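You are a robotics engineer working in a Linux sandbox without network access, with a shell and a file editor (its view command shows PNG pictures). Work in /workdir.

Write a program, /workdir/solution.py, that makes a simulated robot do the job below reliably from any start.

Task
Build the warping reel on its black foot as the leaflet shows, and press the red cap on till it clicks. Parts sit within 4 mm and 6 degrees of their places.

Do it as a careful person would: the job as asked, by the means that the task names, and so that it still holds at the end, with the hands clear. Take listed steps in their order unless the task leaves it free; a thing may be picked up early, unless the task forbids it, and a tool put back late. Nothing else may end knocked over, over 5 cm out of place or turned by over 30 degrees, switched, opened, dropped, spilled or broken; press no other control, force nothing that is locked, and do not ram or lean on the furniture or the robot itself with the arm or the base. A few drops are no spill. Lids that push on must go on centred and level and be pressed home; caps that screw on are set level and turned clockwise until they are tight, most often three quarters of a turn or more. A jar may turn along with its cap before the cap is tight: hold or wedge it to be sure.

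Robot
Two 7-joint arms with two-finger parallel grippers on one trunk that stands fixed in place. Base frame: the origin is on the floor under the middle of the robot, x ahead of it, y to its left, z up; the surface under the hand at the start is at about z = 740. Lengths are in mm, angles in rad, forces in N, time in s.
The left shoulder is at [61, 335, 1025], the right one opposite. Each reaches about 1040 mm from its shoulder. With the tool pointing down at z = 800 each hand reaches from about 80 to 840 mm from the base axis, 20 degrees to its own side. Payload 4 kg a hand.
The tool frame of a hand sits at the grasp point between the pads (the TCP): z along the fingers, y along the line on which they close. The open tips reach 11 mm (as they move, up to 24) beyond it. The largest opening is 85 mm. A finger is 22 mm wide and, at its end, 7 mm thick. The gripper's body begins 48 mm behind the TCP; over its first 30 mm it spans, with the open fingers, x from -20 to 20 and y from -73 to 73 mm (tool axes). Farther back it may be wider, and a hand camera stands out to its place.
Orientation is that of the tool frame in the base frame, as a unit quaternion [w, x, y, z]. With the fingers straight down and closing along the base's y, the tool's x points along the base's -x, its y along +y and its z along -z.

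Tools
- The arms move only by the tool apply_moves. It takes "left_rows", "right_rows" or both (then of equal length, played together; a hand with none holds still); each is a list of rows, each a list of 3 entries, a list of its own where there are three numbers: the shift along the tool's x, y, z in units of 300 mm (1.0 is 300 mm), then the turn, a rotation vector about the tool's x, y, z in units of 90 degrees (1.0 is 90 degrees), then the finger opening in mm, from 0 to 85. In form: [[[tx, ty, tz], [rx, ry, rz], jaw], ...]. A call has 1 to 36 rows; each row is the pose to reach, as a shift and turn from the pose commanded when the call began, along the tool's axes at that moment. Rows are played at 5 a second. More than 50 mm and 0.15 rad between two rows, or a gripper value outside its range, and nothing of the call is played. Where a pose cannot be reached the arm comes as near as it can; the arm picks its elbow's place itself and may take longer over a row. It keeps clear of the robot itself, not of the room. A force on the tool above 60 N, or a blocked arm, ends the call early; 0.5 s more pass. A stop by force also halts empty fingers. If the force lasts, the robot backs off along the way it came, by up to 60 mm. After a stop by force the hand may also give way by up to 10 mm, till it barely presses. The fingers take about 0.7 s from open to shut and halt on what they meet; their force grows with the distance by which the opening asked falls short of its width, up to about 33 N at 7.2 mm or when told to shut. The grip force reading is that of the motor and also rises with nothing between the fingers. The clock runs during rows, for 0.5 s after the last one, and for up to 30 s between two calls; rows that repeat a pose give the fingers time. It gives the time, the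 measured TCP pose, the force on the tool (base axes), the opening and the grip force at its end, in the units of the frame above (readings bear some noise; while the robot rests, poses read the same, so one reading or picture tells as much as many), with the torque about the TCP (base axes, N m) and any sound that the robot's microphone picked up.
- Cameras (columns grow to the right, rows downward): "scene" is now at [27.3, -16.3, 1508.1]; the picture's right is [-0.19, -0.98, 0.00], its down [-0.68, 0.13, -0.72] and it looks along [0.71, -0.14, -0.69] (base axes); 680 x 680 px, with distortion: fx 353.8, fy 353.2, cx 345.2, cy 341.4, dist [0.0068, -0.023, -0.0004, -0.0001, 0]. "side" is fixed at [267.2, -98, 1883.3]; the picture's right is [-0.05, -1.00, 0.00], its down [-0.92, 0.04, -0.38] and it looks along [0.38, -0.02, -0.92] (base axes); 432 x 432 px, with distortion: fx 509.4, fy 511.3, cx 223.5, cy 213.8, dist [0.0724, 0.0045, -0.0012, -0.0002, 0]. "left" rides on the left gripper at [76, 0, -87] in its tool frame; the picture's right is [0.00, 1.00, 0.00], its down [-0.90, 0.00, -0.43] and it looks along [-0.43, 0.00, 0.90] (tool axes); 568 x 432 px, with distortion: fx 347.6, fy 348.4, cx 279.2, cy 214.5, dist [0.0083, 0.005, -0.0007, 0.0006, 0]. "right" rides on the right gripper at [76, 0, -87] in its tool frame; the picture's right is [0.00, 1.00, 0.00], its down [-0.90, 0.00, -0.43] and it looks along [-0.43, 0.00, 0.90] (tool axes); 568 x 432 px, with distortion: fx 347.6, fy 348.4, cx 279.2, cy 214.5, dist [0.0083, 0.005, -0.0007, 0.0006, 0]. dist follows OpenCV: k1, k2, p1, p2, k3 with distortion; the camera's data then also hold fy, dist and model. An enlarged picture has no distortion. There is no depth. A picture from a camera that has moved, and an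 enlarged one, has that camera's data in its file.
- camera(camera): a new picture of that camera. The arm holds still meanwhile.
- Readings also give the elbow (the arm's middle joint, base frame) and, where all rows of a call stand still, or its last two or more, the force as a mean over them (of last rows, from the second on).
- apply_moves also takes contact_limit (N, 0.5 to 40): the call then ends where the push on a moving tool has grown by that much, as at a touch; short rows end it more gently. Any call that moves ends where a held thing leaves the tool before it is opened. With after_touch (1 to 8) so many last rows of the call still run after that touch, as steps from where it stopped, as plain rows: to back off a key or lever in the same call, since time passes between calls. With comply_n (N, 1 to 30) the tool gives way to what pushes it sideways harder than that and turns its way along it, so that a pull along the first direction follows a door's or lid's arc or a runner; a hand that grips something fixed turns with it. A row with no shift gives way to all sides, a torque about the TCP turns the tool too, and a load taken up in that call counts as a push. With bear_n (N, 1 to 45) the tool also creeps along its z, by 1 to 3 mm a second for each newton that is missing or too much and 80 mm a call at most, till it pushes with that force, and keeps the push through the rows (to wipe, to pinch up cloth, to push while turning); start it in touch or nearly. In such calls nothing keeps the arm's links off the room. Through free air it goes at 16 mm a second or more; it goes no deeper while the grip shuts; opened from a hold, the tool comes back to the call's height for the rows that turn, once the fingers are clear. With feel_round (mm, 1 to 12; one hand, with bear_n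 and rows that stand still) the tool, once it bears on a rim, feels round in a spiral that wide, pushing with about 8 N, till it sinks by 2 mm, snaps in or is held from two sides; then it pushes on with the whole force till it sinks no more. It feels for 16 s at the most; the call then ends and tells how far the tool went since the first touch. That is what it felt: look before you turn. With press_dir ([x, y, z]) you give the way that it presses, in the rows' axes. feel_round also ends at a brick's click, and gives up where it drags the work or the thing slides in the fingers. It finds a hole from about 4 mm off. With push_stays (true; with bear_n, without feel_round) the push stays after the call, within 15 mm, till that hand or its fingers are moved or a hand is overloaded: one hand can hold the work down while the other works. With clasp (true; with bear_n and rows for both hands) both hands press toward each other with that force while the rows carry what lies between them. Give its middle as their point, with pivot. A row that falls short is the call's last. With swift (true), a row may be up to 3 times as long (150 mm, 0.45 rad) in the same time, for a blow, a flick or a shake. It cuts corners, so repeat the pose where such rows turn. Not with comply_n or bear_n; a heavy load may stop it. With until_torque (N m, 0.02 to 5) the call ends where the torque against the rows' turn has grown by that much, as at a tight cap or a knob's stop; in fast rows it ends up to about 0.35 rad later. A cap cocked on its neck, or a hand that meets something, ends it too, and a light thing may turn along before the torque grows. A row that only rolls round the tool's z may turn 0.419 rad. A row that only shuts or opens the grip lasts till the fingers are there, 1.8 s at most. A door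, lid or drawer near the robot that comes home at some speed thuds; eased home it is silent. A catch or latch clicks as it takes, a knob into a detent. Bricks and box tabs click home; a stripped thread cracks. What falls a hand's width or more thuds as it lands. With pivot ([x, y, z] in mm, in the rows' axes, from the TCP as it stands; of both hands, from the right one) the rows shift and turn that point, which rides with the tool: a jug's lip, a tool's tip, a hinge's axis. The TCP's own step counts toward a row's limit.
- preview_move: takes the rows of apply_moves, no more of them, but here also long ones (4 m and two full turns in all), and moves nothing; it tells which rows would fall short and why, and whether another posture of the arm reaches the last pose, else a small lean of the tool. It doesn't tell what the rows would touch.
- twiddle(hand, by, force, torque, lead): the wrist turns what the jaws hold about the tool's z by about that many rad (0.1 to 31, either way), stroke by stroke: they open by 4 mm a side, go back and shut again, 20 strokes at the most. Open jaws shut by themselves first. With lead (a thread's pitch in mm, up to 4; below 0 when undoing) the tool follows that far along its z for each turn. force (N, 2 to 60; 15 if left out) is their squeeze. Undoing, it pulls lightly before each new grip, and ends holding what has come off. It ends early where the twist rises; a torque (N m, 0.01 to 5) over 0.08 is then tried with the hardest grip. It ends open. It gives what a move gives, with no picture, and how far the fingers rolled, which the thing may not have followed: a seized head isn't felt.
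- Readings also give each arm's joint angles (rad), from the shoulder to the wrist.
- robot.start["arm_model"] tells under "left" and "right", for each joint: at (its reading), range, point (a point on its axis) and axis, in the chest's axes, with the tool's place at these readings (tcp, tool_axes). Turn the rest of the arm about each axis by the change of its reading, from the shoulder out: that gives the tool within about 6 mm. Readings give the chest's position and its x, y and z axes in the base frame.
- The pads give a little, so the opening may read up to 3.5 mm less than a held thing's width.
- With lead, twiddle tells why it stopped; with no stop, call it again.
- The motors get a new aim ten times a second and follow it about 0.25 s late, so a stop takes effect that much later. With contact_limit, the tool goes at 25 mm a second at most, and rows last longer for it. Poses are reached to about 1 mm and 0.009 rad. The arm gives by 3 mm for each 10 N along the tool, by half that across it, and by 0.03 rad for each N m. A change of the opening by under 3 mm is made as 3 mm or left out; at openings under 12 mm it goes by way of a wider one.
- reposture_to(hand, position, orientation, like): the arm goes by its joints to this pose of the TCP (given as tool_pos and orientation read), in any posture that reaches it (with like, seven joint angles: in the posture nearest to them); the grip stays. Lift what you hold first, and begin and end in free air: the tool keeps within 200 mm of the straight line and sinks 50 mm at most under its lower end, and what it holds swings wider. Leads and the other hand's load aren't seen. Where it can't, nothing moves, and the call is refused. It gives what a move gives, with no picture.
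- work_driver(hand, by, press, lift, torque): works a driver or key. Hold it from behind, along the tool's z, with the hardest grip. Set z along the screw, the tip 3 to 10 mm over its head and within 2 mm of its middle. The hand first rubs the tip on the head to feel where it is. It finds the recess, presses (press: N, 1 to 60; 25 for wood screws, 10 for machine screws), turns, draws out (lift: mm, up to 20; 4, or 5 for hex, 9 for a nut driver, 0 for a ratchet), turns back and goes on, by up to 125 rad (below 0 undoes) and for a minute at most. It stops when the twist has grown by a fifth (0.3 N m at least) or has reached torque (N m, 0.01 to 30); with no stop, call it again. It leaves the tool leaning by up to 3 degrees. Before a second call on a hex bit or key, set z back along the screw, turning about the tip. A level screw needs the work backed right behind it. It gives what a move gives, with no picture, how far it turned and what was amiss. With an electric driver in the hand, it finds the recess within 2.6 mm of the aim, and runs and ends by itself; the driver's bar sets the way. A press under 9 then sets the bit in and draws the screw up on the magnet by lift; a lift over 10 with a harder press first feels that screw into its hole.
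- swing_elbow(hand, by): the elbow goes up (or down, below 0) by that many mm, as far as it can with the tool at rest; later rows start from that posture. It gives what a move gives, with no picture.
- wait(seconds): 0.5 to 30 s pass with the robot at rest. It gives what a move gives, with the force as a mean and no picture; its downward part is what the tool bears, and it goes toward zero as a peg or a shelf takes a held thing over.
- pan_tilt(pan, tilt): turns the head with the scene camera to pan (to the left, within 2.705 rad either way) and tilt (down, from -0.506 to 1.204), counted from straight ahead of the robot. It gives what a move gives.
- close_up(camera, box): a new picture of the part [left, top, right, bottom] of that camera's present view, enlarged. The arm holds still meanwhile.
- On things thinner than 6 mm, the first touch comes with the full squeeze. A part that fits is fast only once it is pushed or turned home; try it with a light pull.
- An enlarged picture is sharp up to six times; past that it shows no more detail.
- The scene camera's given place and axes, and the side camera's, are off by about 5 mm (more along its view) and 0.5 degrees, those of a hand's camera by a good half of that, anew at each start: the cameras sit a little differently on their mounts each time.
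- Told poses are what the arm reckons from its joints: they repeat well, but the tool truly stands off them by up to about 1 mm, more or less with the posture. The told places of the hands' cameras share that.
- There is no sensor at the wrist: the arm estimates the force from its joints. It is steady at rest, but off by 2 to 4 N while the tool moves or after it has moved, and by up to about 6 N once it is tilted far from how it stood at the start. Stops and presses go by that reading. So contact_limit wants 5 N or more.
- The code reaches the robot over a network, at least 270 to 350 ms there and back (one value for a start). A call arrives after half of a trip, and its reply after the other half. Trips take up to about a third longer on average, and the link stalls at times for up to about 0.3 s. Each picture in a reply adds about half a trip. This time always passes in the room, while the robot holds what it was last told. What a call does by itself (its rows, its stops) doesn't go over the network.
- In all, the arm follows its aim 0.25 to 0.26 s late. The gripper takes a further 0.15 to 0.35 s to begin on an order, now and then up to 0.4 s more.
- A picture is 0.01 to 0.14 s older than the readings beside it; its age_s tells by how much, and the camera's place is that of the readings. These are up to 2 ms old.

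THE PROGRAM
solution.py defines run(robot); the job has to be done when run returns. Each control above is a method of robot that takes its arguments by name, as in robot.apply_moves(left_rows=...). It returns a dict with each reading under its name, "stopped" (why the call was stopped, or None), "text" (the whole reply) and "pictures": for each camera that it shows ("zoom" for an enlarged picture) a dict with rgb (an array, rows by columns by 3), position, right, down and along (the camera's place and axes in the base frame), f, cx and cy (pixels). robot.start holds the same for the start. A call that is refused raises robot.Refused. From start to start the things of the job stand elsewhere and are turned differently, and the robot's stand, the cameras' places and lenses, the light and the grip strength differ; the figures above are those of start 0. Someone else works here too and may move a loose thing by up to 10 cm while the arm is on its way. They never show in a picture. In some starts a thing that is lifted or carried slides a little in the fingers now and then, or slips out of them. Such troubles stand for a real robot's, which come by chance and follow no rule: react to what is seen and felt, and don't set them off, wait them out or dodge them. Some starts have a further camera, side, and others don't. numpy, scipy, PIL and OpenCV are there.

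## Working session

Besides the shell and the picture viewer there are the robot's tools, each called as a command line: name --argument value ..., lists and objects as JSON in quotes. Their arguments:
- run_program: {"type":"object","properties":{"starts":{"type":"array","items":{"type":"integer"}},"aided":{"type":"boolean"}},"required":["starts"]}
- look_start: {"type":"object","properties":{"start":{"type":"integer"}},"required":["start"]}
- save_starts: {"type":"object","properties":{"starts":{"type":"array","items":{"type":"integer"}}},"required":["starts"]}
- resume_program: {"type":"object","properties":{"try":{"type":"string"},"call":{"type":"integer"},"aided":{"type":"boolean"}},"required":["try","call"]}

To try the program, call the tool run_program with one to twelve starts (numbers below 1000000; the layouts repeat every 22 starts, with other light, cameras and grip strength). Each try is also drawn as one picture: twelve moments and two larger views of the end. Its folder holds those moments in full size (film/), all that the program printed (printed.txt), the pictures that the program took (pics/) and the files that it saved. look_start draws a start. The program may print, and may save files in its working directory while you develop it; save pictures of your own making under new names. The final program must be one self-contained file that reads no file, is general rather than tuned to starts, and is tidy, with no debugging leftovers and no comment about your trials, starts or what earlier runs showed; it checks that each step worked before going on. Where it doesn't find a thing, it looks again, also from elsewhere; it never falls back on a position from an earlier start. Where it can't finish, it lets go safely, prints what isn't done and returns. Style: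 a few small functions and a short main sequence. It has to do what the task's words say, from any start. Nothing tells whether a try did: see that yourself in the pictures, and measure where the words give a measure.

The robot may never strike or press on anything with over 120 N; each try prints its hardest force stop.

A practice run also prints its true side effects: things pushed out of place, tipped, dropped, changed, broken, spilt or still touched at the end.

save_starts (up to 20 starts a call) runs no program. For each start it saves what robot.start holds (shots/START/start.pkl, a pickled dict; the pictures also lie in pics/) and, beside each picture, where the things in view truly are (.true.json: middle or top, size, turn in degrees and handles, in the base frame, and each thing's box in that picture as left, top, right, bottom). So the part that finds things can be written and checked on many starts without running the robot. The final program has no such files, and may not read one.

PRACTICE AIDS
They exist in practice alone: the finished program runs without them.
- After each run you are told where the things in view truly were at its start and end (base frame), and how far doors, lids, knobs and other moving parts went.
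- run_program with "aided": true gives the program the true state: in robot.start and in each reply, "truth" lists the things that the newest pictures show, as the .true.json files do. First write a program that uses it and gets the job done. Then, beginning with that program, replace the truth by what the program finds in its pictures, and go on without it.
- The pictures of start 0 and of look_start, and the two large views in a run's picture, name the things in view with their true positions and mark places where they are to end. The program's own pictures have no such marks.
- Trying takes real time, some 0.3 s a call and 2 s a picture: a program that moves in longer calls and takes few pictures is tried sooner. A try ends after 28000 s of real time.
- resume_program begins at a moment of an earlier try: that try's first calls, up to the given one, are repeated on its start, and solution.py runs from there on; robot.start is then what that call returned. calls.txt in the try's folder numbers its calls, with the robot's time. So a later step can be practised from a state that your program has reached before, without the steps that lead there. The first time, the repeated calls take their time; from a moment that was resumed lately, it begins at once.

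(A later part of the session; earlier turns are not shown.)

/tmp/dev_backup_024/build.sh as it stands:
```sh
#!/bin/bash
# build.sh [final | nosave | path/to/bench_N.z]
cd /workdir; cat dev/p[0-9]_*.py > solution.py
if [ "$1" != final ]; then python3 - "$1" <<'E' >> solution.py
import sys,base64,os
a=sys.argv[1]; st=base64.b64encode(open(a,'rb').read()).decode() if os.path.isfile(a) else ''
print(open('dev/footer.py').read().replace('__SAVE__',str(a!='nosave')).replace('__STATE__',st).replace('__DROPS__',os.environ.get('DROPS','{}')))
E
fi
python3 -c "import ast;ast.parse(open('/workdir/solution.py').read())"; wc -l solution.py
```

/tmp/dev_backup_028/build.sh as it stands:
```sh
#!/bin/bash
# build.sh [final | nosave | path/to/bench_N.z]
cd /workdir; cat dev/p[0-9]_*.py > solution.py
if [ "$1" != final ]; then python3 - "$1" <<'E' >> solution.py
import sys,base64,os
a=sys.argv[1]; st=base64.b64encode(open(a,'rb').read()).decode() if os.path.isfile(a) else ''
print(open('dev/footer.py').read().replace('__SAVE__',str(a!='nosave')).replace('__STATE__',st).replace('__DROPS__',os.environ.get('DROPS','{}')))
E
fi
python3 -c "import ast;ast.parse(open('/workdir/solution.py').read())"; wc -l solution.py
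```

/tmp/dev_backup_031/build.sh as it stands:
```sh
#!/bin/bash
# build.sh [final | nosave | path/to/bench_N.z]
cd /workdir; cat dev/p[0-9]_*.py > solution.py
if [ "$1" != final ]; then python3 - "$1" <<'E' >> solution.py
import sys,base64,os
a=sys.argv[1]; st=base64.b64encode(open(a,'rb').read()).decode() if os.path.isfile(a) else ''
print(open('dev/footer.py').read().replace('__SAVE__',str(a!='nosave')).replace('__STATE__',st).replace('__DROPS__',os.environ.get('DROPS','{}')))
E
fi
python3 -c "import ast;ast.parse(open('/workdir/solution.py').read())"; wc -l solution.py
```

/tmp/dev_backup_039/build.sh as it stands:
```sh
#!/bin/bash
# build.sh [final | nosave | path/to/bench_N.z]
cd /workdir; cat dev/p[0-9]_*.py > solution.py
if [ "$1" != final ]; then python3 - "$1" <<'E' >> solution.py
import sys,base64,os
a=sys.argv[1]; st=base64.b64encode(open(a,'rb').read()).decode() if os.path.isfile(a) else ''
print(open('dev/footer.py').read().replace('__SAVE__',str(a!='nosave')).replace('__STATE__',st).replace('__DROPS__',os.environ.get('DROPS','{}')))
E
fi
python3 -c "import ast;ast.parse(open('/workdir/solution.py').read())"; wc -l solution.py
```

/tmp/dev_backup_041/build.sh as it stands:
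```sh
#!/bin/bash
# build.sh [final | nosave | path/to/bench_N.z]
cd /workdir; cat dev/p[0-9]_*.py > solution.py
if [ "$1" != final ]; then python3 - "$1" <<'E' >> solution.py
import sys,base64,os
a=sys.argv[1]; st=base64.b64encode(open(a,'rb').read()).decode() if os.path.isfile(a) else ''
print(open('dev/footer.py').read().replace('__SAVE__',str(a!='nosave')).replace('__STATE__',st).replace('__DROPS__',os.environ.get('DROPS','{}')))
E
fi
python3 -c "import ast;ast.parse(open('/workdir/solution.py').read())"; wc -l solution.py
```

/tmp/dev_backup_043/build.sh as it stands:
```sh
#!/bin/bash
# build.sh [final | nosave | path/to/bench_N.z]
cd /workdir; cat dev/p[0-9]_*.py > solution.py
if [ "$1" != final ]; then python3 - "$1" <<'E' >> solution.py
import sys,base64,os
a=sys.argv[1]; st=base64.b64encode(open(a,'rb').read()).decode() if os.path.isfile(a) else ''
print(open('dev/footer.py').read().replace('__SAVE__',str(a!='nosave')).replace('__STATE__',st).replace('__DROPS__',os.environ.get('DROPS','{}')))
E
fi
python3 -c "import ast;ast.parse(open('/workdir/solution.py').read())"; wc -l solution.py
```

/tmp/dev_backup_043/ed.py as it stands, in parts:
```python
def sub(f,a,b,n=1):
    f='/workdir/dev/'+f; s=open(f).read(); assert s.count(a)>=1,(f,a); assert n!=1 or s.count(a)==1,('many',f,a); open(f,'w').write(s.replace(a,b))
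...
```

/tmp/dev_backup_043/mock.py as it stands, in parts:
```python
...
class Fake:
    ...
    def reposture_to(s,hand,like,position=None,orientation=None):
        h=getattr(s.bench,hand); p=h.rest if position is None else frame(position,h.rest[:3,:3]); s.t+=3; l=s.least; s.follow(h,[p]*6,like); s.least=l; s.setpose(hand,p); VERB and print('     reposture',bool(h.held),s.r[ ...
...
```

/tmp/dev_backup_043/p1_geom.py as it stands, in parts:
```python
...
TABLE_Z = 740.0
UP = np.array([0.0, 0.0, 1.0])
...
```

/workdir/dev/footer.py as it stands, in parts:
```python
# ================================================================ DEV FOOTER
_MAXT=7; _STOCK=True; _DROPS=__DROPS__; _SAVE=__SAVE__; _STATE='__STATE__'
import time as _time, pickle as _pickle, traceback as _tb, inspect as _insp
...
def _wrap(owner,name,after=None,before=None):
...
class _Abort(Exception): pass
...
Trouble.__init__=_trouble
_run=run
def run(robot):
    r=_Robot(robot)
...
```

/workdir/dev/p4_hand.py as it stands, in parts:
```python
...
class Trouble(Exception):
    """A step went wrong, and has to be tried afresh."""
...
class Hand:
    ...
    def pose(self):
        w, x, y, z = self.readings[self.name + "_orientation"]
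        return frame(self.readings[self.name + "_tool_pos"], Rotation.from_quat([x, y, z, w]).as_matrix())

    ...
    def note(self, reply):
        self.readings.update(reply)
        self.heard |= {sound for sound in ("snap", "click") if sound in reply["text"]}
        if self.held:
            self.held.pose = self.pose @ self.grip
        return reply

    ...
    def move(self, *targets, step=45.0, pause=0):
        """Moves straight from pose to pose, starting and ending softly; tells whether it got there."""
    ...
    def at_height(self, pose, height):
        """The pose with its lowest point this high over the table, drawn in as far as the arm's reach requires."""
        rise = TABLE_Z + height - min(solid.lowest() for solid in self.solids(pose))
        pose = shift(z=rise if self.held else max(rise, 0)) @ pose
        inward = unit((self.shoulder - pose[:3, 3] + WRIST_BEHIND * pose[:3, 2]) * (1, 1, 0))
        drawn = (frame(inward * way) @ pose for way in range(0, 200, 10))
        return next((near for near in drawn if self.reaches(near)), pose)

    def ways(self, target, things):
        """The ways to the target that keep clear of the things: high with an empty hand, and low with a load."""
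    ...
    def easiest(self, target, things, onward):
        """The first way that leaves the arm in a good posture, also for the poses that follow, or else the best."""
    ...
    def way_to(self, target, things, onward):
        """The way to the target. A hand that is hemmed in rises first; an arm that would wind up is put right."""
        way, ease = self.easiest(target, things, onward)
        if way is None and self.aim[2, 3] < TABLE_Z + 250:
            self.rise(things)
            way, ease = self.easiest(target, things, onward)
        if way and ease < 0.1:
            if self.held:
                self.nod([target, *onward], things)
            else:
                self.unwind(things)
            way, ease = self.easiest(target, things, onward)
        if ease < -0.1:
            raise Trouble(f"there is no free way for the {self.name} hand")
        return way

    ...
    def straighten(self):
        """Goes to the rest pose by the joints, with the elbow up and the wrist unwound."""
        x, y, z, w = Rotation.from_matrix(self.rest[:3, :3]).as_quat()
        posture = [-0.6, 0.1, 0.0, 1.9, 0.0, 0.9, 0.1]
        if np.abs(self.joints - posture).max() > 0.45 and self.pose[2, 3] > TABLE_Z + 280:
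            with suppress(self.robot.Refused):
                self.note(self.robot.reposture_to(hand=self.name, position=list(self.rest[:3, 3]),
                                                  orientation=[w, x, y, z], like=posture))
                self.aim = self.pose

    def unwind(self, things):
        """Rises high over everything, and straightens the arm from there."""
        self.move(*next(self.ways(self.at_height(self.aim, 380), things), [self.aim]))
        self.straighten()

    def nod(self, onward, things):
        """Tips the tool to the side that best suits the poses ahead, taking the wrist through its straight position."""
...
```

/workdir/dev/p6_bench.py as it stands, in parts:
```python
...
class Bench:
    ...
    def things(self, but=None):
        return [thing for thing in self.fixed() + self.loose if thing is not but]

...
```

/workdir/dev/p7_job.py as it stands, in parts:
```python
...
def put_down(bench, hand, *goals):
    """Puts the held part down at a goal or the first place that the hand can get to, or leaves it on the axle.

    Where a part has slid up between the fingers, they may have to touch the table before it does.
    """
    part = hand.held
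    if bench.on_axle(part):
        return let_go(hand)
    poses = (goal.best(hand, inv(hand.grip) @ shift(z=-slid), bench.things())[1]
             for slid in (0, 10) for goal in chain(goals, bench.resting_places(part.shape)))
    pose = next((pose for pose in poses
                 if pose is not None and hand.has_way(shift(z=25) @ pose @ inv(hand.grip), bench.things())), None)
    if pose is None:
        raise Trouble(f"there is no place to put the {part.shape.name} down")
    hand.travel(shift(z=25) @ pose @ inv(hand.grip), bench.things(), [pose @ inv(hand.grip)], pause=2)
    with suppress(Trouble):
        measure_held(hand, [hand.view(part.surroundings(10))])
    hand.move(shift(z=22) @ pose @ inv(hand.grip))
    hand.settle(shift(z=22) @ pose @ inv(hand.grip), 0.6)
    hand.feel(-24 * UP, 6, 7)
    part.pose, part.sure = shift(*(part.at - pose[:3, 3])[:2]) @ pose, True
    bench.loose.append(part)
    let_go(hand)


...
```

```bash
cd /workdir; cat dev/mock.py; cat dev/mockall.sh; cat dev/env.py; ls; ls tries 2>/dev/null | tail -20
```

```text
# kinematic dry run of the planner on saved layouts (no pictures, perception replaced by the truth)
exec(open('/workdir/dev/env.py').read())
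import time,sys
class Fake:
    class Refused(Exception): pass
    def __init__(s,start): s.start=start; s.r={k:v for k,v in start.items() if k!='pictures'}; s.t=0; s.rows=0; s.bench=None
    def setpose(s,n,p):
        x,y,z,w=Rotation.from_matrix(p[:3,:3]).as_quat(); s.r[n+'_tool_pos']=list(p[:3,3]); s.r[n+'_orientation']=[w,x,y,z]
    def apply_moves(s,**k):
        for h in s.bench.hands:
            rows=k.get(h.name+'_rows')
            if rows:
                assert len(rows)<=36
                P=[h.aim]+[h.aim@frame(np.array(r[0])*300,turn(*np.array(r[1])*90)[:3,:3]) for r in rows]
                for a,b in zip(P,P[1:]):
                    w=inv(a)@b; assert norm(w[:3,3])<=50 and norm(turn_of(w))<=8.59,(norm(w[:3,3]),norm(turn_of(w)))
                s.follow(h,P); s.setpose(h.name,P[-1]); s.t+=len(rows)/5+0.85
                j=rows[-1][2]; s.r[h.name+'_gripper_width']=j if j>0 else s.w
        s.r['text']='snap' if 'bear_n' in k else ''; s.r['stopped']=None
        return dict(s.r)
    def follow(s,h,P,q=None):
        q=np.array(h.joints if q is None else q); L=h.linkage
        for a,b in zip(P,P[1:]):
            for pose in [between(a,b,k/3) for k in (1,2,3,3)]:
                tool,points,J=L.place(q); miss=np.r_[(pose-tool)[:3,3]/300,np.radians(turn_of(pose@inv(tool)))]
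                q+=J@np.linalg.solve(J.T@J+0.001*np.eye(6),miss)
            s.least=min(s.least,L.leeway(q,[b],0)[0])
        s.r[h.name+'_joint angles']=q.round(3).tolist()
    least=9
    def reposture_to(s,hand,like,position=None,orientation=None):
        h=getattr(s.bench,hand); p=h.rest if position is None else frame(position,h.rest[:3,:3]); s.t+=3; l=s.least; s.follow(h,[p]*6,like); s.least=l; s.setpose(hand,p); VERB and print('     reposture',bool(h.held),s.r[hand+'_joint angles']); return dict(s.r)
    def swing_elbow(s,**k): return dict(s.r)
def layout(n):
    T={}
    for f in sorted(glob.glob(f'/workdir/shots/{n}/pics/*.true.json')):
        for t in json.load(open(f))['things']: T[t['name']+str(np.round(t['centre']))]=t
    return list(T.values())
def make(n):
    st=pickle.load(open(f'/workdir/shots/{n}/start.pkl','rb')); r=Fake(st); b=Bench(r); r.bench=b; L=layout(n)
    if not L: return None
    v=View(st['pictures']['scene']); b.overview=v; b.table=table_outline(v); foot=find_foot(v); b.leaflet=find_leaflet(v.keep_to(b.table),foot)
    for t in L:
        c=t['centre']; nm=t['name']
        if nm=='reel foot': b.foot=Thing(FOOT,shift(*c[:2],740))
        if nm=='stave rack': b.rack=Thing(RACK,shift(*c[:2],740)@turn(z=t['yaw']+90))
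        sh={'cross arm':ARM,'reel stave':STAVE,'white bearing ring':RING,'red end cap':CAP}.get(nm)
        if sh: b.loose.append(Thing(sh,frame(c)@turn(z=t['yaw'])@turn(x=t['tilt'])))
    if b.foot is None: b.foot=foot
    sv=[t for t in L if t['name']=='reel stave']
    if b.rack is None and len(sv)==4: b.rack=Thing(RACK,shift(*np.mean([t['centre'] for t in sv],0)[:2],740)@turn(z=wrapped(sv[0]['yaw']+90,90))@shift(-39))
    move_all([b.leaflet],frame(b.foot.at-foot.at))
    for h in b.hands: r.setpose(h.name,h.rest); r.reposture_to(h.name,[-0.6,0.1,0,1.9,0,0.9,0.1]); h.readings.update(r.r); h.aim=h.rest
    board=[t for t in b.loose if t.shape is ARM]; c=np.mean([t.at for t in board],0)
    b.board=Thing(Shape([box((-120,120),(-110,110),(0,6))]),shift(*c[:2],740))
    return r,b
Hand.view=lambda s,p=None:type('V',(),{'keep_to':lambda s,t:s})()
refit=lambda *a:True
measure_held=lambda *a:None
Bench.follow_foot=Bench.follow_arms=lambda *a:None
Bench.check_staves=lambda b:[h.park(b.things()) for h in b.hands]
Bench.survey=lambda b:[h.park(b.things()) for h in b.hands]
Bench.is_bare=lambda b,t:t.clearance(b.things()+[b.board])>=30
def _scan(b,views,shape,sure=False):
    new=[Thing(t.shape,t.pose) for t in b.loose if t.shape is shape]
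    for t in new: t.sure=True
    b.loose=[t for t in b.loose if t.shape is not shape]+new
Bench.scan=_scan
Bench.check_seat=lambda b,v,sure,seat:b.built.append(Thing(b.next_shape(),seat)) or []
_take=take
def _tool(p): return f"{np.round(p[:3,3]).tolist()} head {wrapped(bearing(p[:3,1])+90):.0f} tilt {tilt_of(p):.0f}"
def take(b,h,t,tool):
    b.robot.w=width_across(t.shape,tool); VERB and print('  take',desc(t),h.name,_tool(t.pose@tool)); _take(b,h,t,tool)
_lg=let_go
def let_go(h): VERB and print('     put',desc(h.held),_tool(h.pose)); _lg(h)
VERB=True
if __name__=='__main__':
    VERB='-v' in sys.argv
    for n in [int(a) for a in sys.argv[1:] if a.isdigit()]:
        m=make(n)
        if not m: continue
        r,b=m; t0=time.process_time(); print('start',n,'foot',b.foot.at[:2],[sum(t.shape is s for t in b.loose) for s in (ARM,STAVE,RING,CAP)],b.rack is not None)
        if not b.rack: continue
        going=True
        for h in b.hands:
            b.bring_in(h)
            for swing, tilt, distance in ((0, 45, 300), (45, 58, 230), (0, 28, 290), (-45, 58, 230)):
                for pose in h.viewpoints(b.foot.at + 80 * UP, b.things(), (distance, distance + 40), swing, tilts=(tilt, tilt + 10)): h.travel(pose,b.things())
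        print('     calib least',round(r.least,2),round(r.t)); r.least=9
        while going and len(b.built)<10:
            t1=time.process_time(); going=persist(r,partial(add_part,b),2); VERB and print('     cpu',round(time.process_time()-t1,1),'least',round(r.least,2)); r.least=9
        for h in b.hands: persist(r,partial(stand_back,b,h),3)
        print('   built',len(b.built),'yaw',b.parts(ARM) and round(bearing(b.parts(ARM)[0].pose[:3,0])),'robot s',round(r.t),'cpu',round(time.process_time()-t0),flush=True)
cd /workdir; export OMP_NUM_THREADS=1 OPENBLAS_NUM_THREADS=1; (python3 dev/mock.py 0 1 2 3 4 5 7 8 -v > /tmp/mock1.txt 2>&1 &  python3 dev/mock.py 9 11 12 13 14 16 17 19 -v > /tmp/mock2.txt 2>&1; wait); cat /tmp/mock[12].txt | grep -v "take \|put " | awk '/reposture/ {printf "R "; next} /least/ && !/calib/ {printf "%s ", $NF; next} /calib/ {printf "%s | ", $3; next} /^start/ {printf "%s: ", $2; next} {print}'
import glob
for _f in sorted(glob.glob('/workdir/dev/p[0-9]_*.py'))+['/workdir/dev/dbg.py']: exec(compile(open(_f).read(),_f,'exec'))
dev
dev_v1
pics
runs
shots
solution.py
start0
```

```bash
cd /workdir; ls runs | tail -30; d=$(ls -d runs/045*12* 2>/dev/null | head -1); echo $d; ls runs/045* | head -30
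```

```text
039_start271
039_start272
039_start273
041_start271
042_start20
042_start21
042_start274
042_start275
042_start276
042_start277
042_start278
042_start279
042_start280
042_start281
042_start282
042_start283
043_start20
043_start284
043_start285
043_start286
043_start287
043_start288
044_start12
044_start287
044_start3
044_start8
045_start12
045_start13
045_start3
045_start7
runs/045_start12
runs/045_start12:
bench_29.z
bench_54.z
bench_97.z
calls.txt
film
film.png
ov_007_scan.jpg
ov_028_scan.jpg
ov_033_scan.jpg
ov_035_take.jpg
ov_046_seat.jpg
ov_057_scan.jpg
ov_061_scan.jpg
ov_064_scan.jpg
ov_068_scan.jpg
ov_073_take.jpg
ov_085_seat.jpg
ov_096_seated.jpg
ov_099_take.jpg
pics
printed.txt
solution.py
st_007_scan_ARM.pkl
st_007_scan_CAP.pkl
st_007_scan_RING.pkl
st_007_scan_STAVE.pkl
st_028_scan_ARM.pkl
st_028_scan_CAP.pkl
st_028_scan_RING.pkl
```

```bash
cd /workdir; grep -v "^\S* \S*       " runs/045_start12/printed.txt | cut -c1-230 | head -120
```

```text
[25s #6] fixtures foot [545.2, -24.4, 740.0] yaw 0.0 lean [0.0, 0.0] x [762.9, -122.1, 740.0] yaw -1.2 lean [-0.0, -0.0]
[25s #7]    fit follow_foot foot [544.6, -22.3, 740.0] yaw 0.0 lean [0.0, 0.0] True 0.7
[25s #7] scan 1 cross arm 
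[25s #7]    CPU scan 2.6
[25s #7]    CPU find_rack 1.7
[25s #7] scan 1 bearing ring 
[25s #7] scan 1 cap 
[25s #7] scan 1 stave 
[48s #10]    travel left [-0.04, 0.84] 2 0.84 now 1.07 [1.634, 1.082, 0.747, 1.316, 0.393, 1.121, -1.95]
[60s #15] calib left [-3.37 -0.11 -6.02] [-0.08 -0.24  0.04] foot [545.0, -24.3, 740.0] yaw 0.0 lean [0.0, 0.0]
[95s #25] calib right [0.53 3.24 1.85] [-0.06 -0.2   0.04] foot [544.9, -25.7, 740.0] yaw 0.0 lean [0.0, 0.0]
[108s #28]    fit follow_foot foot [544.8, -22.3, 740.0] yaw 0.0 lean [0.0, 0.0] True 0.65
[108s #28] scan 1 cross arm 
[108s #28]    CPU scan 4.4
[108s #28]    CPU find_rack 1.7
[108s #28] scan 1 bearing ring 
[108s #28] scan 1 cap 
[108s #28] scan 1 stave 
[118s #29] SAVED 0 built
[126s #33]    fit inspect rack [593.8, -312.4, 740.0] yaw 2.6 lean [0.0, -0.0] True 0.78
[126s #33] scan 2 bearing ring sure
[126s #33]    CPU scan 1.9
[126s #33]    CPU plan 6.4
[126s #33] TAKE bearing ring [641.8, -399.9, 749.0] yaw 90.4 lean [0.2, -9.4] at [637.9, -409.7, 764.8] head 61 tilt 63
[137s #35]    fit take bearing ring [642.0, -400.2, 749.5] yaw 90.6 lean [0.3, -9.6] True 0.95
[150s #42] took right 52.8 at [637.9, -409.3, 810.6] head 62 tilt 64 [-0.977, 1.269, -0.689, 1.379, -0.539, 0.929, 2.066]
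[161s #44]    travel right [0.8, 0.88] 2 0.88 now 1.34 [0.539, 0.52, -0.717, 2.101, -1.485, -1.145, 0.784]
[161s #46] held bearing ring [489.8, -25.7, 960.3] yaw 29.1 lean [1.5, 0.9] moved [ 0.4 -0.5  0. ] [-1.   1.6  0.1] 0.94
[161s #46]    fit follow_foot foot [544.3, -26.7, 740.0] yaw 0.0 lean [0.0, 0.0] True 0.66
[161s #46]    fit measure_seat x [544.6, -26.5, 740.0] yaw -0.0 lean [0.0, 0.0] True 0.64
[161s #46] seat [544.6 -26.5 770. ] at [481.8, -25.3, 978.4] head -0 tilt 55 [0.539, 0.52, -0.717, 2.101, -1.485, -1.145, 0.784]
[167s #49] over: off [  0.2   0.2 184.2]
[168s #50] DROP bearing ring [545.0, -26.6, 952.0] yaw 29.3 lean [0.0, -0.0]
[172s #52]    width 0.0
[174s #53] TROUBLE the bearing ring slipped out of the fingers
[174s #53] lowered: None off None [0.2, -1.1, 2.6]
[176s #54] SAVED 0 built
the bearing ring slipped out of the fingers
[184s #55]    travel right [-0.22, -0.11, -0.04] 4 1.17 now 1.59 [-1.236, 0.131, -0.682, 1.85, 0.084, 0.929, 0.0]
[187s #57]    fit follow_foot foot [550.3, -25.5, 740.0] yaw -0.0 lean [-0.0, 0.0] True 0.71
[187s #57] scan 1 cross arm 
[187s #57]    CPU scan 3.9
[187s #57]    CPU find_rack 1.6
[187s #57]    seated? bearing ring [546.4, -26.0, 768.1] yaw -0.0 lean [-1.9, 0.0] 0.95 0.96
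[187s #57] scan 1 bearing ring 
[187s #57] scan 1 cap 
[187s #57] scan 1 stave 
[203s #61]    fit inspect rack [597.2, -312.1, 740.0] yaw 3.0 lean [0.0, -0.0] False 0.0
[203s #61]    seated? bearing ring [544.7, -26.7, 771.1] yaw 0.0 lean [-0.3, -0.3] 0.85 0.97
[203s #61] scan 2 bearing ring sure
[213s #64]    fit follow_foot foot [545.2, -25.8, 740.0] yaw -0.0 lean [0.0, -0.0] True 0.71
[213s #64] scan 1 cross arm 
[213s #64]    CPU scan 4.1
[213s #64]    CPU find_rack 1.7
[213s #64] scan 1 bearing ring 
[213s #64] scan 1 cap 
[213s #64] scan 1 stave 
[228s #68]    fit inspect rack [597.2, -312.3, 740.0] yaw 3.1 lean [0.0, -0.0] False 0.0
[228s #68] scan 2 cross arm sure
[228s #68]    CPU scan 6.9
[228s #68] TAKE cross arm [608.1, 156.7, 754.8] yaw 1.3 lean [-0.2, -0.1] at [555.0, 155.4, 772.9] head 1 tilt 35
[244s #69]    CPU travel 3.2
[244s #69]    travel left [0.33, 0.34, 0.36] 18 0.38 now 1.11 [1.117, 0.81, 0.888, 2.154, 1.03, -0.309, -1.689]
[252s #71] UNWOUND left [-0.504, 0.086, 0.12, 1.861, -0.044, 0.934, 0.119]
[258s #72]    travel left [0.27, 0.41] 2 0.41 now 1.1 [1.129, 0.813, 0.902, 2.157, 1.033, -0.318, -1.696]
[258s #73]    fit take cross arm [608.0, 156.7, 754.7] yaw 1.3 lean [-0.2, -0.1] True 0.85
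[272s #82] took left 25.9 at [555.0, 156.2, 817.4] head 1 tilt 35 [1.108, 0.796, 0.881, 2.154, 1.037, -0.304, -1.686]
[280s #85] held cross arm [573.8, -18.8, 964.5] yaw -80.5 lean [0.1, 0.1] moved [-0.4  0.9  0.2] [-0.2 -0.1 -0.2] 0.88
[280s #85]    fit follow_foot foot [545.3, -23.9, 740.0] yaw 0.0 lean [-0.0, 0.0] True 0.79
[280s #85]    fit measure_seat x [545.1, -23.8, 740.0] yaw -0.0 lean [0.0, -0.0] True 0.66
[280s #85] seat [545.1 -23.8 783. ] at [565.3, 32.6, 982.3] head -80 tilt 35 [0.822, 0.686, 0.976, 1.55, 1.93, -1.337, -1.306]
[287s #88] over: off [-3.000e-01 -1.000e-01  1.759e+02]
[302s #93] lowered: True off [-0.3 -0.  -0.1] [-2.4, 0.5, 3.7]
[306s #96]    seated? cross arm [545.2, -23.5, 784.3] yaw -80.1 lean [0.1, 0.3] 0.75 1.0
[308s #97] SAVED 2 built
[308s #97] TAKE cross arm [606.8, 212.8, 755.0] yaw 1.4 lean [0.1, 0.9] DOWN at [554.4, 211.3, 773.4] head 1 tilt 28
[315s #99]    fit take cross arm [606.7, 212.9, 755.0] yaw 1.3 lean [0.2, 0.9] DOWN True 0.92
[326s #105] took left 25.9 at [553.8, 211.3, 818.6] head 2 tilt 28 [1.121, 0.944, 1.227, 2.129, 1.492, -0.677, -2.047]
[326s #105] NOD False at [553.8, 211.3, 818.6] head 2 tilt 28 [1.121, 0.944, 1.227, 2.129, 1.492, -0.677, -2.047]
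[326s #105] TROUBLE there is no free way for the left hand
[326s #105]    CPU travel 11.6
[326s #105]    travel left [0.43, -0.45, -0.47] 47 0.43 now 0.82 [1.121, 0.944, 1.227, 2.129, 1.492, -0.677, -2.047]
there is no free way for the left hand
[326s #105] NOD False at [553.8, 211.3, 818.6] head 2 tilt 28 [1.121, 0.944, 1.227, 2.129, 1.492, -0.677, -2.047]
[326s #105] TROUBLE there is no free way for the left hand
[326s #105]    CPU travel 9.3
[326s #105]    travel left [-0.41, -0.4, -0.4] 54 -0.28 now 0.82 [1.121, 0.944, 1.227, 2.129, 1.492, -0.677, -2.047]
there is no free way for the left hand
[326s #105] NOD False at [553.8, 211.3, 818.6] head 2 tilt 28 [1.121, 0.944, 1.227, 2.129, 1.492, -0.677, -2.047]
[326s #105] TROUBLE there is no free way for the left hand
[326s #105]    CPU travel 10.8
[326s #105]    travel left [-0.42, -0.4, -0.43] 54 -0.29 now 0.82 [1.121, 0.944, 1.227, 2.129, 1.492, -0.677, -2.047]
there is no free way for the left hand
[326s #105] TROUBLE there is no place to put the cross arm down
there is no place to put the cross arm down
[326s #105] NOD False at [553.8, 211.3, 818.6] head 2 tilt 28 [1.121, 0.944, 1.227, 2.129, 1.492, -0.677, -2.047]
[326s #105] TROUBLE there is no free way for the left hand
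[326s #105]    CPU travel 11.5
[326s #105]    travel left [-0.48, -0.5, -0.52] 46 -0.4 now 0.82 [1.121, 0.944, 1.227, 2.129, 1.492, -0.677, -2.047]
there is no free way for the left hand
[326s #105] NOD False at [553.8, 211.3, 818.6] head 2 tilt 28 [1.121, 0.944, 1.227, 2.129, 1.492, -0.677, -2.047]
[326s #105] TROUBLE there is no free way for the left hand
[326s #105]    CPU travel 11.8
[326s #105]    travel left [-0.52, -0.53, -0.55] 46 -0.44 now 0.82 [1.121, 0.944, 1.227, 2.129, 1.492, -0.677, -2.047]
there is no free way for the left hand
[326s #105] TROUBLE there is no place to put the cross arm down
there is no place to put the cross arm down
[326s #105] NOD False at [553.8, 211.3, 818.6] head 2 tilt 28 [1.121, 0.944, 1.227, 2.129, 1.492, -0.677, -2.047]
[326s #105] TROUBLE there is no free way for the left hand
[326s #105]    CPU travel 10.5
[326s #105]    travel left [-0.41, -0.4, -0.42] 54 -0.29 now 0.82 [1.121, 0.944, 1.227, 2.129, 1.492, -0.677, -2.047]
[326s #105] END wall 517 cpu 129
```

```bash
cd /workdir; cat > /tmp/e1.py <<'E'
exec(open('dev/ed.py').read())
sub('dev/p4_hand.py','''        if way and ease < 0.1:
            if self.held:
                self.nod([target, *onward], things)
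            else:
                self.unwind(things)
            way, ease = self.easiest(target, things, onward)
''','''        if way and ease < 0.1 and self.held and self.nod([target, *onward], things):
            way, ease = self.easiest(target, things, onward)
        if way and ease < (-0.1 if self.held else 0.1):
            self.unwind(things)
            way, ease = self.easiest(target, things, onward)
''')
sub('dev/p4_hand.py','''        """Goes to the rest pose by the joints, with the elbow up and the wrist unwound."""
        x, y, z, w = Rotation.from_matrix(self.rest[:3, :3]).as_quat()
        posture = [-0.6, 0.1, 0.0, 1.9, 0.0, 0.9, 0.1]
        if np.abs(self.joints - posture).max() > 0.45 and self.pose[2, 3] > TABLE_Z + 280:
            with suppress(self.robot.Refused):
                self.note(self.robot.reposture_to(hand=self.name, position=list(self.rest[:3, 3]),
                                                  orientation=[w, x, y, z], like=posture))
                self.aim = self.pose

    def unwind(self, things):
        """Rises high over everything, and straightens the arm from there."""
        self.move(*next(self.ways(self.at_height(self.aim, 380), things), [self.aim]))
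''','''        """Goes to the rest pose by the joints, with the elbow up and the wrist unwound; a load is kept higher."""
        x, y, z, w = Rotation.from_matrix(self.rest[:3, :3]).as_quat()
        posture, higher = [-0.6, 0.1, 0.0, 1.9, 0.0, 0.9, 0.1], 120 * bool(self.held)
        if np.abs(self.joints - posture).max() > 0.45 and self.pose[2, 3] > TABLE_Z + 280 + higher:
            with suppress(self.robot.Refused):
                self.note(self.robot.reposture_to(hand=self.name, position=list(self.rest[:3, 3] + higher * UP),
                                                  orientation=[w, x, y, z], like=posture))
                self.aim = self.pose

    def unwind(self, things):
        """Rises high over everything, and straightens the arm from there."""
        self.move(*next(self.ways(self.at_height(self.aim, 430 if self.held else 380), things), [self.aim]))
''')
sub('dev/p7_job.py','''    if pose is None:
        raise Trouble(f"there is no place to put''','''    if pose is None:
        hand.unwind(bench.things())
        raise Trouble(f"there is no place to put''')
E
python3 /tmp/e1.py; cat dev/ed.py; dev/build.sh runs/045_start12/bench_97.z; sed -n 95,106p runs/045_start12/calls.txt | cut -c1-150
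```

```text
def sub(f,a,b,n=1):
    f='/workdir/dev/'+f; s=open(f).read(); assert s.count(a)>=1,(f,a); assert n!=1 or s.count(a)==1,('many',f,a); open(f,'w').write(s.replace(a,b))
def block(f,start,end,new):
    f='/workdir/dev/'+f; s=open(f).read(); a=s.index(start); b=s.index(end,a+1) if end else len(s); open(f,'w').write(s[:a]+new+s[b:])
2156 solution.py
95 305.7 s apply_moves
96 306.0 s camera
97 308.0 s wait
98 315.4 s apply_moves
99 315.8 s camera
100 317.1 s apply_moves
101 319.1 s apply_moves
102 320.4 s apply_moves
103 322.4 s apply_moves
104 324.2 s apply_moves
105 326.2 s apply_movesTraceback (most recent call last):
  File "/tmp/e1.py", line 2, in <module>
    sub('dev/p4_hand.py','''        if way and ease < 0.1:
    ~~~^^^^^^^^^^^^^^^^^^^^^^^^^^^^^^^^^^^^^^^^^^^^^^^^^^^
                if self.held:
                ^^^^^^^^^^^^^
    ...<8 lines>...
                way, ease = self.easiest(target, things, onward)
                ^^^^^^^^^^^^^^^^^^^^^^^^^^^^^^^^^^^^^^^^^^^^^^^^
    ''')
    ^^^^
  File "<string>", line 2, in sub
FileNotFoundError: [Errno 2] No such file or directory: '/workdir/dev/dev/p4_hand.py'
```

```bash
cd /workdir; sed -i "s#'dev/p#'p#" /tmp/e1.py; python3 /tmp/e1.py; dev/build.sh runs/045_start12/bench_97.z
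```

```text
2156 solution.py
```

resume_program --try "045_start12" --call 97

```text
start 12: the program ran to its end; ended at 848 s after 223 calls; force stops 0; side effects: none; picture: runs/046_start12/film.png
truly, at the start (base frame, mm): reel foot middle [545.0, -25.0, 841.0], turned 126.0 degrees; cross arm middle [608.0, 156.0, 755.0], turned 1.0 degrees; cross arm middle [607.0, 212.0, 755.0], turned 1.0 degrees; cross arm middle [606.0, 268.0, 755.0], turned 1.0 degrees; cross arm middle [604.0, 324.0, 755.0], turned 1.0 degrees; reel stave middle [603.0, -282.0, 824.0], turned -88.0 degrees; reel stave middle [605.0, -342.0, 824.0], turned -88.0 degrees; reel stave middle [661.0, -279.0, 824.0], turned -88.0 degrees; reel stave middle [663.0, -339.0, 824.0], turned -88.0 degrees; white bearing ring middle [642.0, -400.0, 748.0], turned -129.0 degrees; red end cap middle [635.0, -214.0, 751.0], turned 163.0 degrees; stave rack middle [594.0, -312.0, 752.0], turned -88.0 degrees; arm board middle [606.0, 240.0, 743.0], turned -89.0 degrees; warping reel leaflet middle [855.0, -129.0, 873.0], turned -92.0 degrees
truly, at the end (base frame, mm): reel foot middle [545.0, -25.0, 841.0], turned 126.0 degrees; cross arm middle [545.0, -26.0, 783.0], turned -79.0 degrees; cross arm middle [545.0, -26.0, 783.0], turned 10.0 degrees; cross arm middle [545.0, -26.0, 921.0], turned -79.0 degrees; cross arm middle [545.0, -26.0, 921.0], turned 10.0 degrees; reel stave middle [567.0, -139.0, 852.0], turned -71.0 degrees; reel stave middle [658.0, -5.0, 852.0], turned -67.0 degrees; reel stave middle [524.0, 87.0, 852.0], turned -45.0 degrees; reel stave middle [432.0, -46.0, 852.0], turned -112.0 degrees; white bearing ring middle [545.0, -26.0, 770.0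], turned 163.0 degrees; red end cap middle [545.0, -25.0, 941.0], turned 87.0 degrees; blue towel middle [540.0, 516.0, 766.0], its own corners [[484.0, 430.0, 749.0], [517.0, 485.0, 741.0], [575.0, 600.0, 741.0], [480.0, 480.0, 754.0]], 16% lying open; stave rack middle [594.0, -312.0, 752.0], turned -88.0 degrees
ean [0.0, 0.0] True 0.75
[730s #273] seat [544.3 -24.3 921. ] at [498.7, -65.2, 983.7] head 11 tilt 28 [0.88, 0.572, -0.134, 1.405, 0.616, 1.049, -1.463]
[736s #275] over: off [ 0.   0.  37.9]
[746s #277]    PRESS {'contact_limit': 16} [491.5 -34.1 954.3] [491.2 -34.6 954.6] [-2.7, -0.1, 1.2] None
[754s #278]    PRESS {'contact_limit': 16} [491.5 -34.1 946. ] [491.  -34.8 946.4] [-1.7, -1.7, 2.2] None
[755s #279] lowered: True off [ 0.5  0.1 -0.4] [-1.0, -2.2, 3.4]
[759s #282]    seated? cross arm [544.4, -24.6, 921.1] yaw 10.1 lean [1.1, 0.1] DOWN 0.87 1.0
[761s #283] SAVED 9 built
[769s #286]    fit follow_foot foot [544.9, -25.5, 740.0] yaw -0.0 lean [0.0, 0.0] True 0.7
[769s #286]    upright? True 1 [ 568. -139.] 0.78 lean [-1.7  0.5] 0.79 glint [1.13]
[769s #286]    upright? True 1 [522.  85.] 0.79 lean [-3.6 -0.7] 0.73 glint [1.02]
[769s #286]    upright? True 1 [658.  -4.] 0.62 lean [ 5.1 -0.1] 0.68 glint [1.12]
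[769s #286]    upright? True 1 [431. -47.] 0.84 lean [-2.1  0.4] 0.85 glint [1.04]
[780s #290]    fit inspect rack [594.3, -312.7, 740.0] yaw 2.6 lean [0.0, 0.0] True 0.86
[780s #290] scan 2 cap sure
[780s #290]       cap [634.6, -214.6, 751.4] yaw 80.1 lean [6.2, 82.6] True 0.7
[780s #290]    CPU scan 4.0
[780s #290] TAKE cap [634.6, -214.6, 751.4] yaw 80.1 lean [6.2, 82.6] at [635.4, -206.6, 768.7] head 84 tilt 16
[788s #292]    fit take cap [634.8, -213.9, 751.6] yaw 79.9 lean [5.9, 83.0] True 0.72
[804s #302] took right 21.7 at [636.4, -205.7, 814.9] head 84 tilt 17 [0.37, 0.972, 0.054, 1.098, 0.232, 1.21, 1.03]
[815s #304]    travel right [1.17, 0.44] 2 1.17 now 0.76 [-0.826, 1.051, -1.168, 1.998, -0.819, 0.372, 2.164]
[815s #306] held cap [531.7, -80.3, 965.5] yaw 74.7 lean [1.4, 1.8] moved [ 1.2  0.4 -0.2] [-1.9  1.1 -0.1] 0.73
[815s #306]    fit follow_foot foot [545.0, -25.9, 740.0] yaw -0.0 lean [0.0, 0.0] True 0.55
[815s #306]    fit measure_seat x [545.1, -25.6, 740.0] yaw 0.0 lean [0.0, 0.0] True 0.59
[815s #306] seat [545.1 -25.6 941. ] at [526.2, -97.1, 975.4] head 75 tilt 70 [-0.826, 1.051, -1.168, 1.998, -0.819, 0.372, 2.164]
[826s #312] over: off [-0.1 -0.6 17.3]
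[829s #313] lowered: True off [ 0.5 -0.1  1. ] [4.1, 4.6, 5.9]
[829s #314]    SOUND 'heard' snap ['heard: snap']
[831s #314]    PRESS {'bear_n': 14} [539.5 -42.9 948.8] [539.6 -43.4 950.1] [2.9, 0.8, 13.3] None
[833s #315]    PRESS {'bear_n': 2} [539.6 -43.4 950.1] [539.7 -43.3 950.3] [2.6, 1.8, 1.6] None
[838s #318] SAVED 10 built
[847s #320] END wall 1790 cpu 67
```

```bash
cd /workdir; grep -v "^\S* \S*       " runs/046_start12/printed.txt | cut -c1-200 | head -30; grep -n "TROUBLE\|NOD\|UNWOUND" runs/046_start12/printed.txt | cut -c1-200
```

```text
[316s #98]    travel left [0.34, 0.42] 2 0.42 now 0.6 [0.583, 0.492, 1.733, 1.876, 2.454, -1.192, -2.332]
[328s #100]    fit follow_foot foot [545.1, -25.7, 740.0] yaw 0.0 lean [0.0, 0.0] True 0.65
[328s #100]    seated? cross arm [545.6, -25.6, 800.7] yaw -72.9 lean [-0.1, -0.3] DOWN 0.35 0.71
[328s #100] scan 1 cross arm 
[328s #100]    CPU scan 3.9
[328s #100] scan 1 bearing ring 
[328s #100] scan 1 cap 
[328s #100] scan 1 stave 
[342s #104]    fit inspect rack [594.6, -312.5, 740.0] yaw 2.5 lean [0.0, 0.0] True 0.8
[342s #104]    seated? cross arm [543.9, -24.2, 796.8] yaw -79.8 lean [1.5, -1.8] DOWN 0.47 0.98
[342s #104] scan 2 cross arm sure
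[342s #104]    CPU scan 8.6
[363s #109]    fit inspect rack [594.6, -312.5, 740.0] yaw 2.5 lean [0.0, 0.0] False 0.0
[363s #109]    seated? cross arm [545.1, -25.7, 800.0] yaw 10.5 lean [0.0, -0.0] DOWN 0.0 0.0
[363s #109] scan 2 cross arm sure
[363s #109]    CPU scan 6.0
[363s #109] TAKE cross arm [606.5, 212.6, 755.1] yaw 1.3 lean [0.2, -1.4] DOWN at [554.0, 211.8, 773.5] head 1 tilt 28
[371s #111]    fit take cross arm [606.6, 212.9, 754.9] yaw 1.4 lean [0.2, -1.3] DOWN True 0.92
[381s #116] took left 25.9 at [555.1, 212.3, 818.3] head 2 tilt 28 [0.527, 0.595, 0.293, 2.119, 0.843, -0.035, -1.203]
[390s #117]    CPU travel 2.3
[390s #117]    travel left [1.35, 1.1] 2 1.35 now 1.51 [0.778, 0.586, -0.29, 1.401, 0.702, 1.084, -1.511]
[390s #119] held cross arm [551.2, -53.8, 965.4] yaw 10.7 lean [1.0, -0.1] DOWN moved [0.2 0.3 0.2] [ 0.2 -0.9 -0.2] 0.9
[390s #119]    fit follow_foot foot [544.6, -24.3, 740.0] yaw 0.0 lean [-0.0, 0.0] True 0.81
[390s #119]    fit measure_seat x [544.4, -24.2, 740.0] yaw -0.0 lean [-0.0, 0.0] True 0.76
[390s #119] seat [544.4 -24.2 783. ] at [500.2, -63.7, 983.9] head 11 tilt 28 [0.778, 0.586, -0.29, 1.401, 0.702, 1.084, -1.511]
[400s #125] over: off [ -0.8  -0.6 176.6]
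[420s #130]    PRESS {'contact_limit': 16} [492.6 -33.2 815.5] [493.4 -33.4 815.4] [-1.1, -0.9, 1.8] None
[428s #131]    PRESS {'contact_limit': 16} [492.6 -33.2 807.2] [493.4 -33.6 807.2] [-1.8, 0.1, 0.8] None
[429s #132] lowered: True off [ 0.2 -0.2  0.3] [-1.8, -0.2, 5.2]
[433s #135]    seated? cross arm [543.9, -24.0, 783.8] yaw 9.9 lean [-0.3, 0.1] DOWN 0.8 1.0
```

View /workdir/runs/046_start12/film.png

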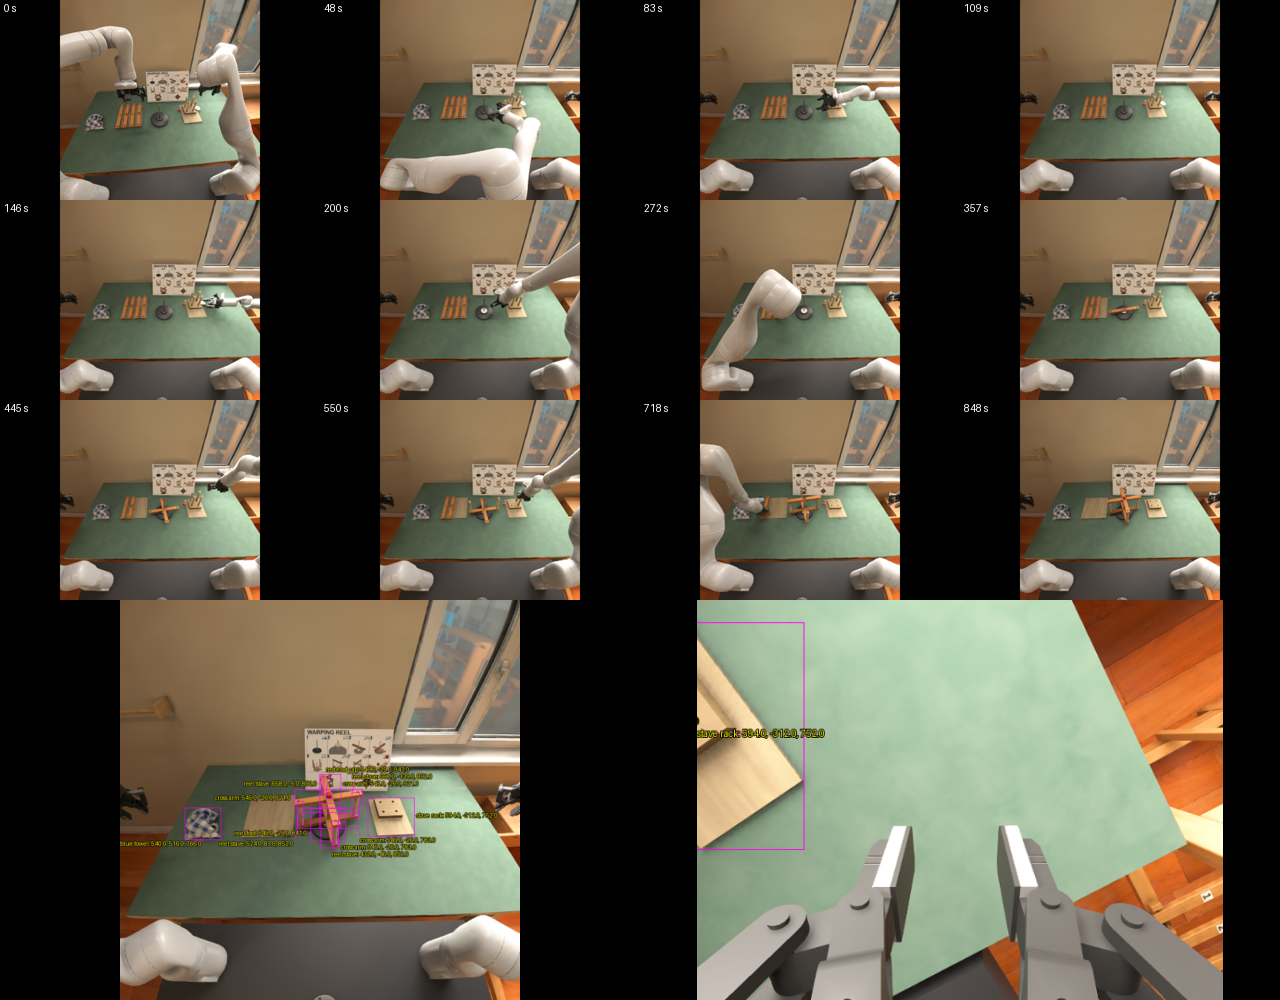

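```bash
cd /workdir; python3 - <<'E'
exec(open('dev/ed.py').read())
sub('footer.py','_STOCK=True;','_STOCK=__STOCK__; _STOP=__STOP__;')
sub('footer.py','_run=run\n','''def _stop(b,f):
    if len(b.built)>=_STOP: raise _Abort()
_wrap(_G,'add_part',None,_stop)
_run=run
''')
sub('build.sh',".replace('__DROPS__'",".replace('__STOCK__',os.environ.get('STOCK','True')).replace('__STOP__',os.environ.get('STOP','99')).replace('__DROPS__'")
E
STOCK=False STOP=3 dev/build.sh runs/045_start12/bench_97.z
```

```text
2159 solution.py
```

resume_program --try "045_start12" --call 97

```text
start 12: the program ran to its end; ended at 402 s after 20 calls; force stops 0; side effects: wr arm1 is still touched; picture: runs/047_start12/film.png
truly, at the start (base frame, mm): reel foot middle [545.0, -25.0, 841.0], turned 126.0 degrees; cross arm middle [608.0, 156.0, 755.0], turned 1.0 degrees; cross arm middle [607.0, 212.0, 755.0], turned 1.0 degrees; cross arm middle [606.0, 268.0, 755.0], turned 1.0 degrees; cross arm middle [604.0, 324.0, 755.0], turned 1.0 degrees; reel stave middle [603.0, -282.0, 824.0], turned -88.0 degrees; reel stave middle [605.0, -342.0, 824.0], turned -88.0 degrees; reel stave middle [661.0, -279.0, 824.0], turned -88.0 degrees; reel stave middle [663.0, -339.0, 824.0], turned -88.0 degrees; white bearing ring middle [642.0, -400.0, 748.0], turned -129.0 degrees; red end cap middle [635.0, -214.0, 751.0], turned 163.0 degrees; stave rack middle [594.0, -312.0, 752.0], turned -88.0 degrees; arm board middle [606.0, 240.0, 743.0], turned -89.0 degrees; warping reel leaflet middle [855.0, -129.0, 873.0], turned -92.0 degrees
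truly, at the end (base frame, mm): reel foot middle [545.0, -25.0, 841.0], turned 126.0 degrees; cross arm middle [545.0, -26.0, 783.0], turned -80.0 degrees; cross arm middle [607.0, 213.0, 1180.0], turned 1.0 degrees; cross arm middle [606.0, 268.0, 755.0], turned 1.0 degrees; cross arm middle [604.0, 324.0, 755.0], turned 1.0 degrees; reel stave middle [603.0, -282.0, 824.0], turned -88.0 degrees; reel stave middle [605.0, -342.0, 824.0], turned -88.0 degrees; reel stave middle [661.0, -279.0, 824.0], turned -88.0 degrees; reel stave middle [663.0, -339.0, 824.0], turned -88.0 degrees; white bearing ring middle [545.0, -26.0, 770.0], turned 163.0 degrees; red end cap middle [635.0, -214.0, 751.0], turned 163.0 degrees; stave rack middle [594.0, -312.0, 752.0], turned -88.0 degrees
t 28 [1.339, 0.579, 1.862, 1.368, 2.403, -1.429, -2.812]
[341s #109]    REFUSED reposture_to it found no way there; nothing moved
[341s #109] UNWOUND left [1.339, 0.579, 1.862, 1.368, 2.403, -1.429, -2.812]
[341s #109] TROUBLE there is no free way for the left hand
[341s #109]    CPU travel 12.2
[341s #109]    travel left [-0.33, -0.32, -0.33] 54 -0.26 now 0.24 [1.339, 0.579, 1.862, 1.368, 2.403, -1.429, -2.812]
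there is no free way for the left hand
[341s #109]    REFUSED reposture_to it found no way there; nothing moved
[341s #109] UNWOUND left [1.339, 0.579, 1.862, 1.368, 2.403, -1.429, -2.812]
[341s #109] TROUBLE there is no place to put the cross arm down
there is no place to put the cross arm down
[341s #109] NOD False at [554.5, 211.8, 1198.9] head 1 tilt 28 [1.339, 0.579, 1.862, 1.368, 2.403, -1.429, -2.812]
[341s #109]    REFUSED reposture_to it found no way there; nothing moved
[341s #109] UNWOUND left [1.339, 0.579, 1.862, 1.368, 2.403, -1.429, -2.812]
[341s #109] TROUBLE there is no free way for the left hand
[341s #109]    CPU travel 12.5
[341s #109]    travel left [-0.27, -0.3, -0.32] 46 -0.25 now 0.24 [1.339, 0.579, 1.862, 1.368, 2.403, -1.429, -2.812]
there is no free way for the left hand
[341s #109] NOD False at [554.5, 211.8, 1198.9] head 1 tilt 28 [1.339, 0.579, 1.862, 1.368, 2.403, -1.429, -2.812]
[341s #109]    REFUSED reposture_to it found no way there; nothing moved
[341s #109] UNWOUND left [1.339, 0.579, 1.862, 1.368, 2.403, -1.429, -2.812]
[341s #109] TROUBLE there is no free way for the left hand
[341s #109]    CPU travel 13.0
[341s #109]    travel left [-0.28, -0.3, -0.32] 46 -0.26 now 0.24 [1.339, 0.579, 1.862, 1.368, 2.403, -1.429, -2.812]
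there is no free way for the left hand
[341s #109]    REFUSED reposture_to it found no way there; nothing moved
[341s #109] UNWOUND left [1.339, 0.579, 1.862, 1.368, 2.403, -1.429, -2.812]
[341s #109] TROUBLE there is no place to put the cross arm down
there is no place to put the cross arm down
[341s #109] NOD False at [554.5, 211.8, 1198.9] head 1 tilt 28 [1.339, 0.579, 1.862, 1.368, 2.403, -1.429, -2.812]
[341s #109]    REFUSED reposture_to it found no way there; nothing moved
[341s #109] UNWOUND left [1.339, 0.579, 1.862, 1.368, 2.403, -1.429, -2.812]
[341s #109] TROUBLE there is no free way for the left hand
[341s #109]    CPU travel 5.5
[341s #109]    travel left [-0.33, -0.32, -0.33] 54 -0.26 now 0.24 [1.339, 0.579, 1.862, 1.368, 2.403, -1.429, -2.812]
[341s #109] END wall 226 cpu 68
```

```bash
cd /workdir; grep -l "swing_elbow" runs/*/calls.txt | head; grep -h "REFUSED" runs/*/printed.txt | cut -c1-150 | sed 's/^\[[^]]*\]//' | sort | uniq -c; grep -l "REFUSED" runs/*/printed.txt
```

```text
runs/011_start1/calls.txt
runs/012_start12/calls.txt
     13     REFUSED reposture_to it found no way there; nothing moved
      1 raised REFUSED [ 400.          560.         1208.72037046]
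      1 rest REFUSED [ 400.  560. 1030.]
      1 rest+170 REFUSED [ 400.  560. 1200.]
      1 rest+80 REFUSED [ 400.  560. 1110.]
      1 same REFUSED [ 658.8         162.5        1148.04313863]
runs/035_start234/printed.txt
runs/047_start12/printed.txt
```

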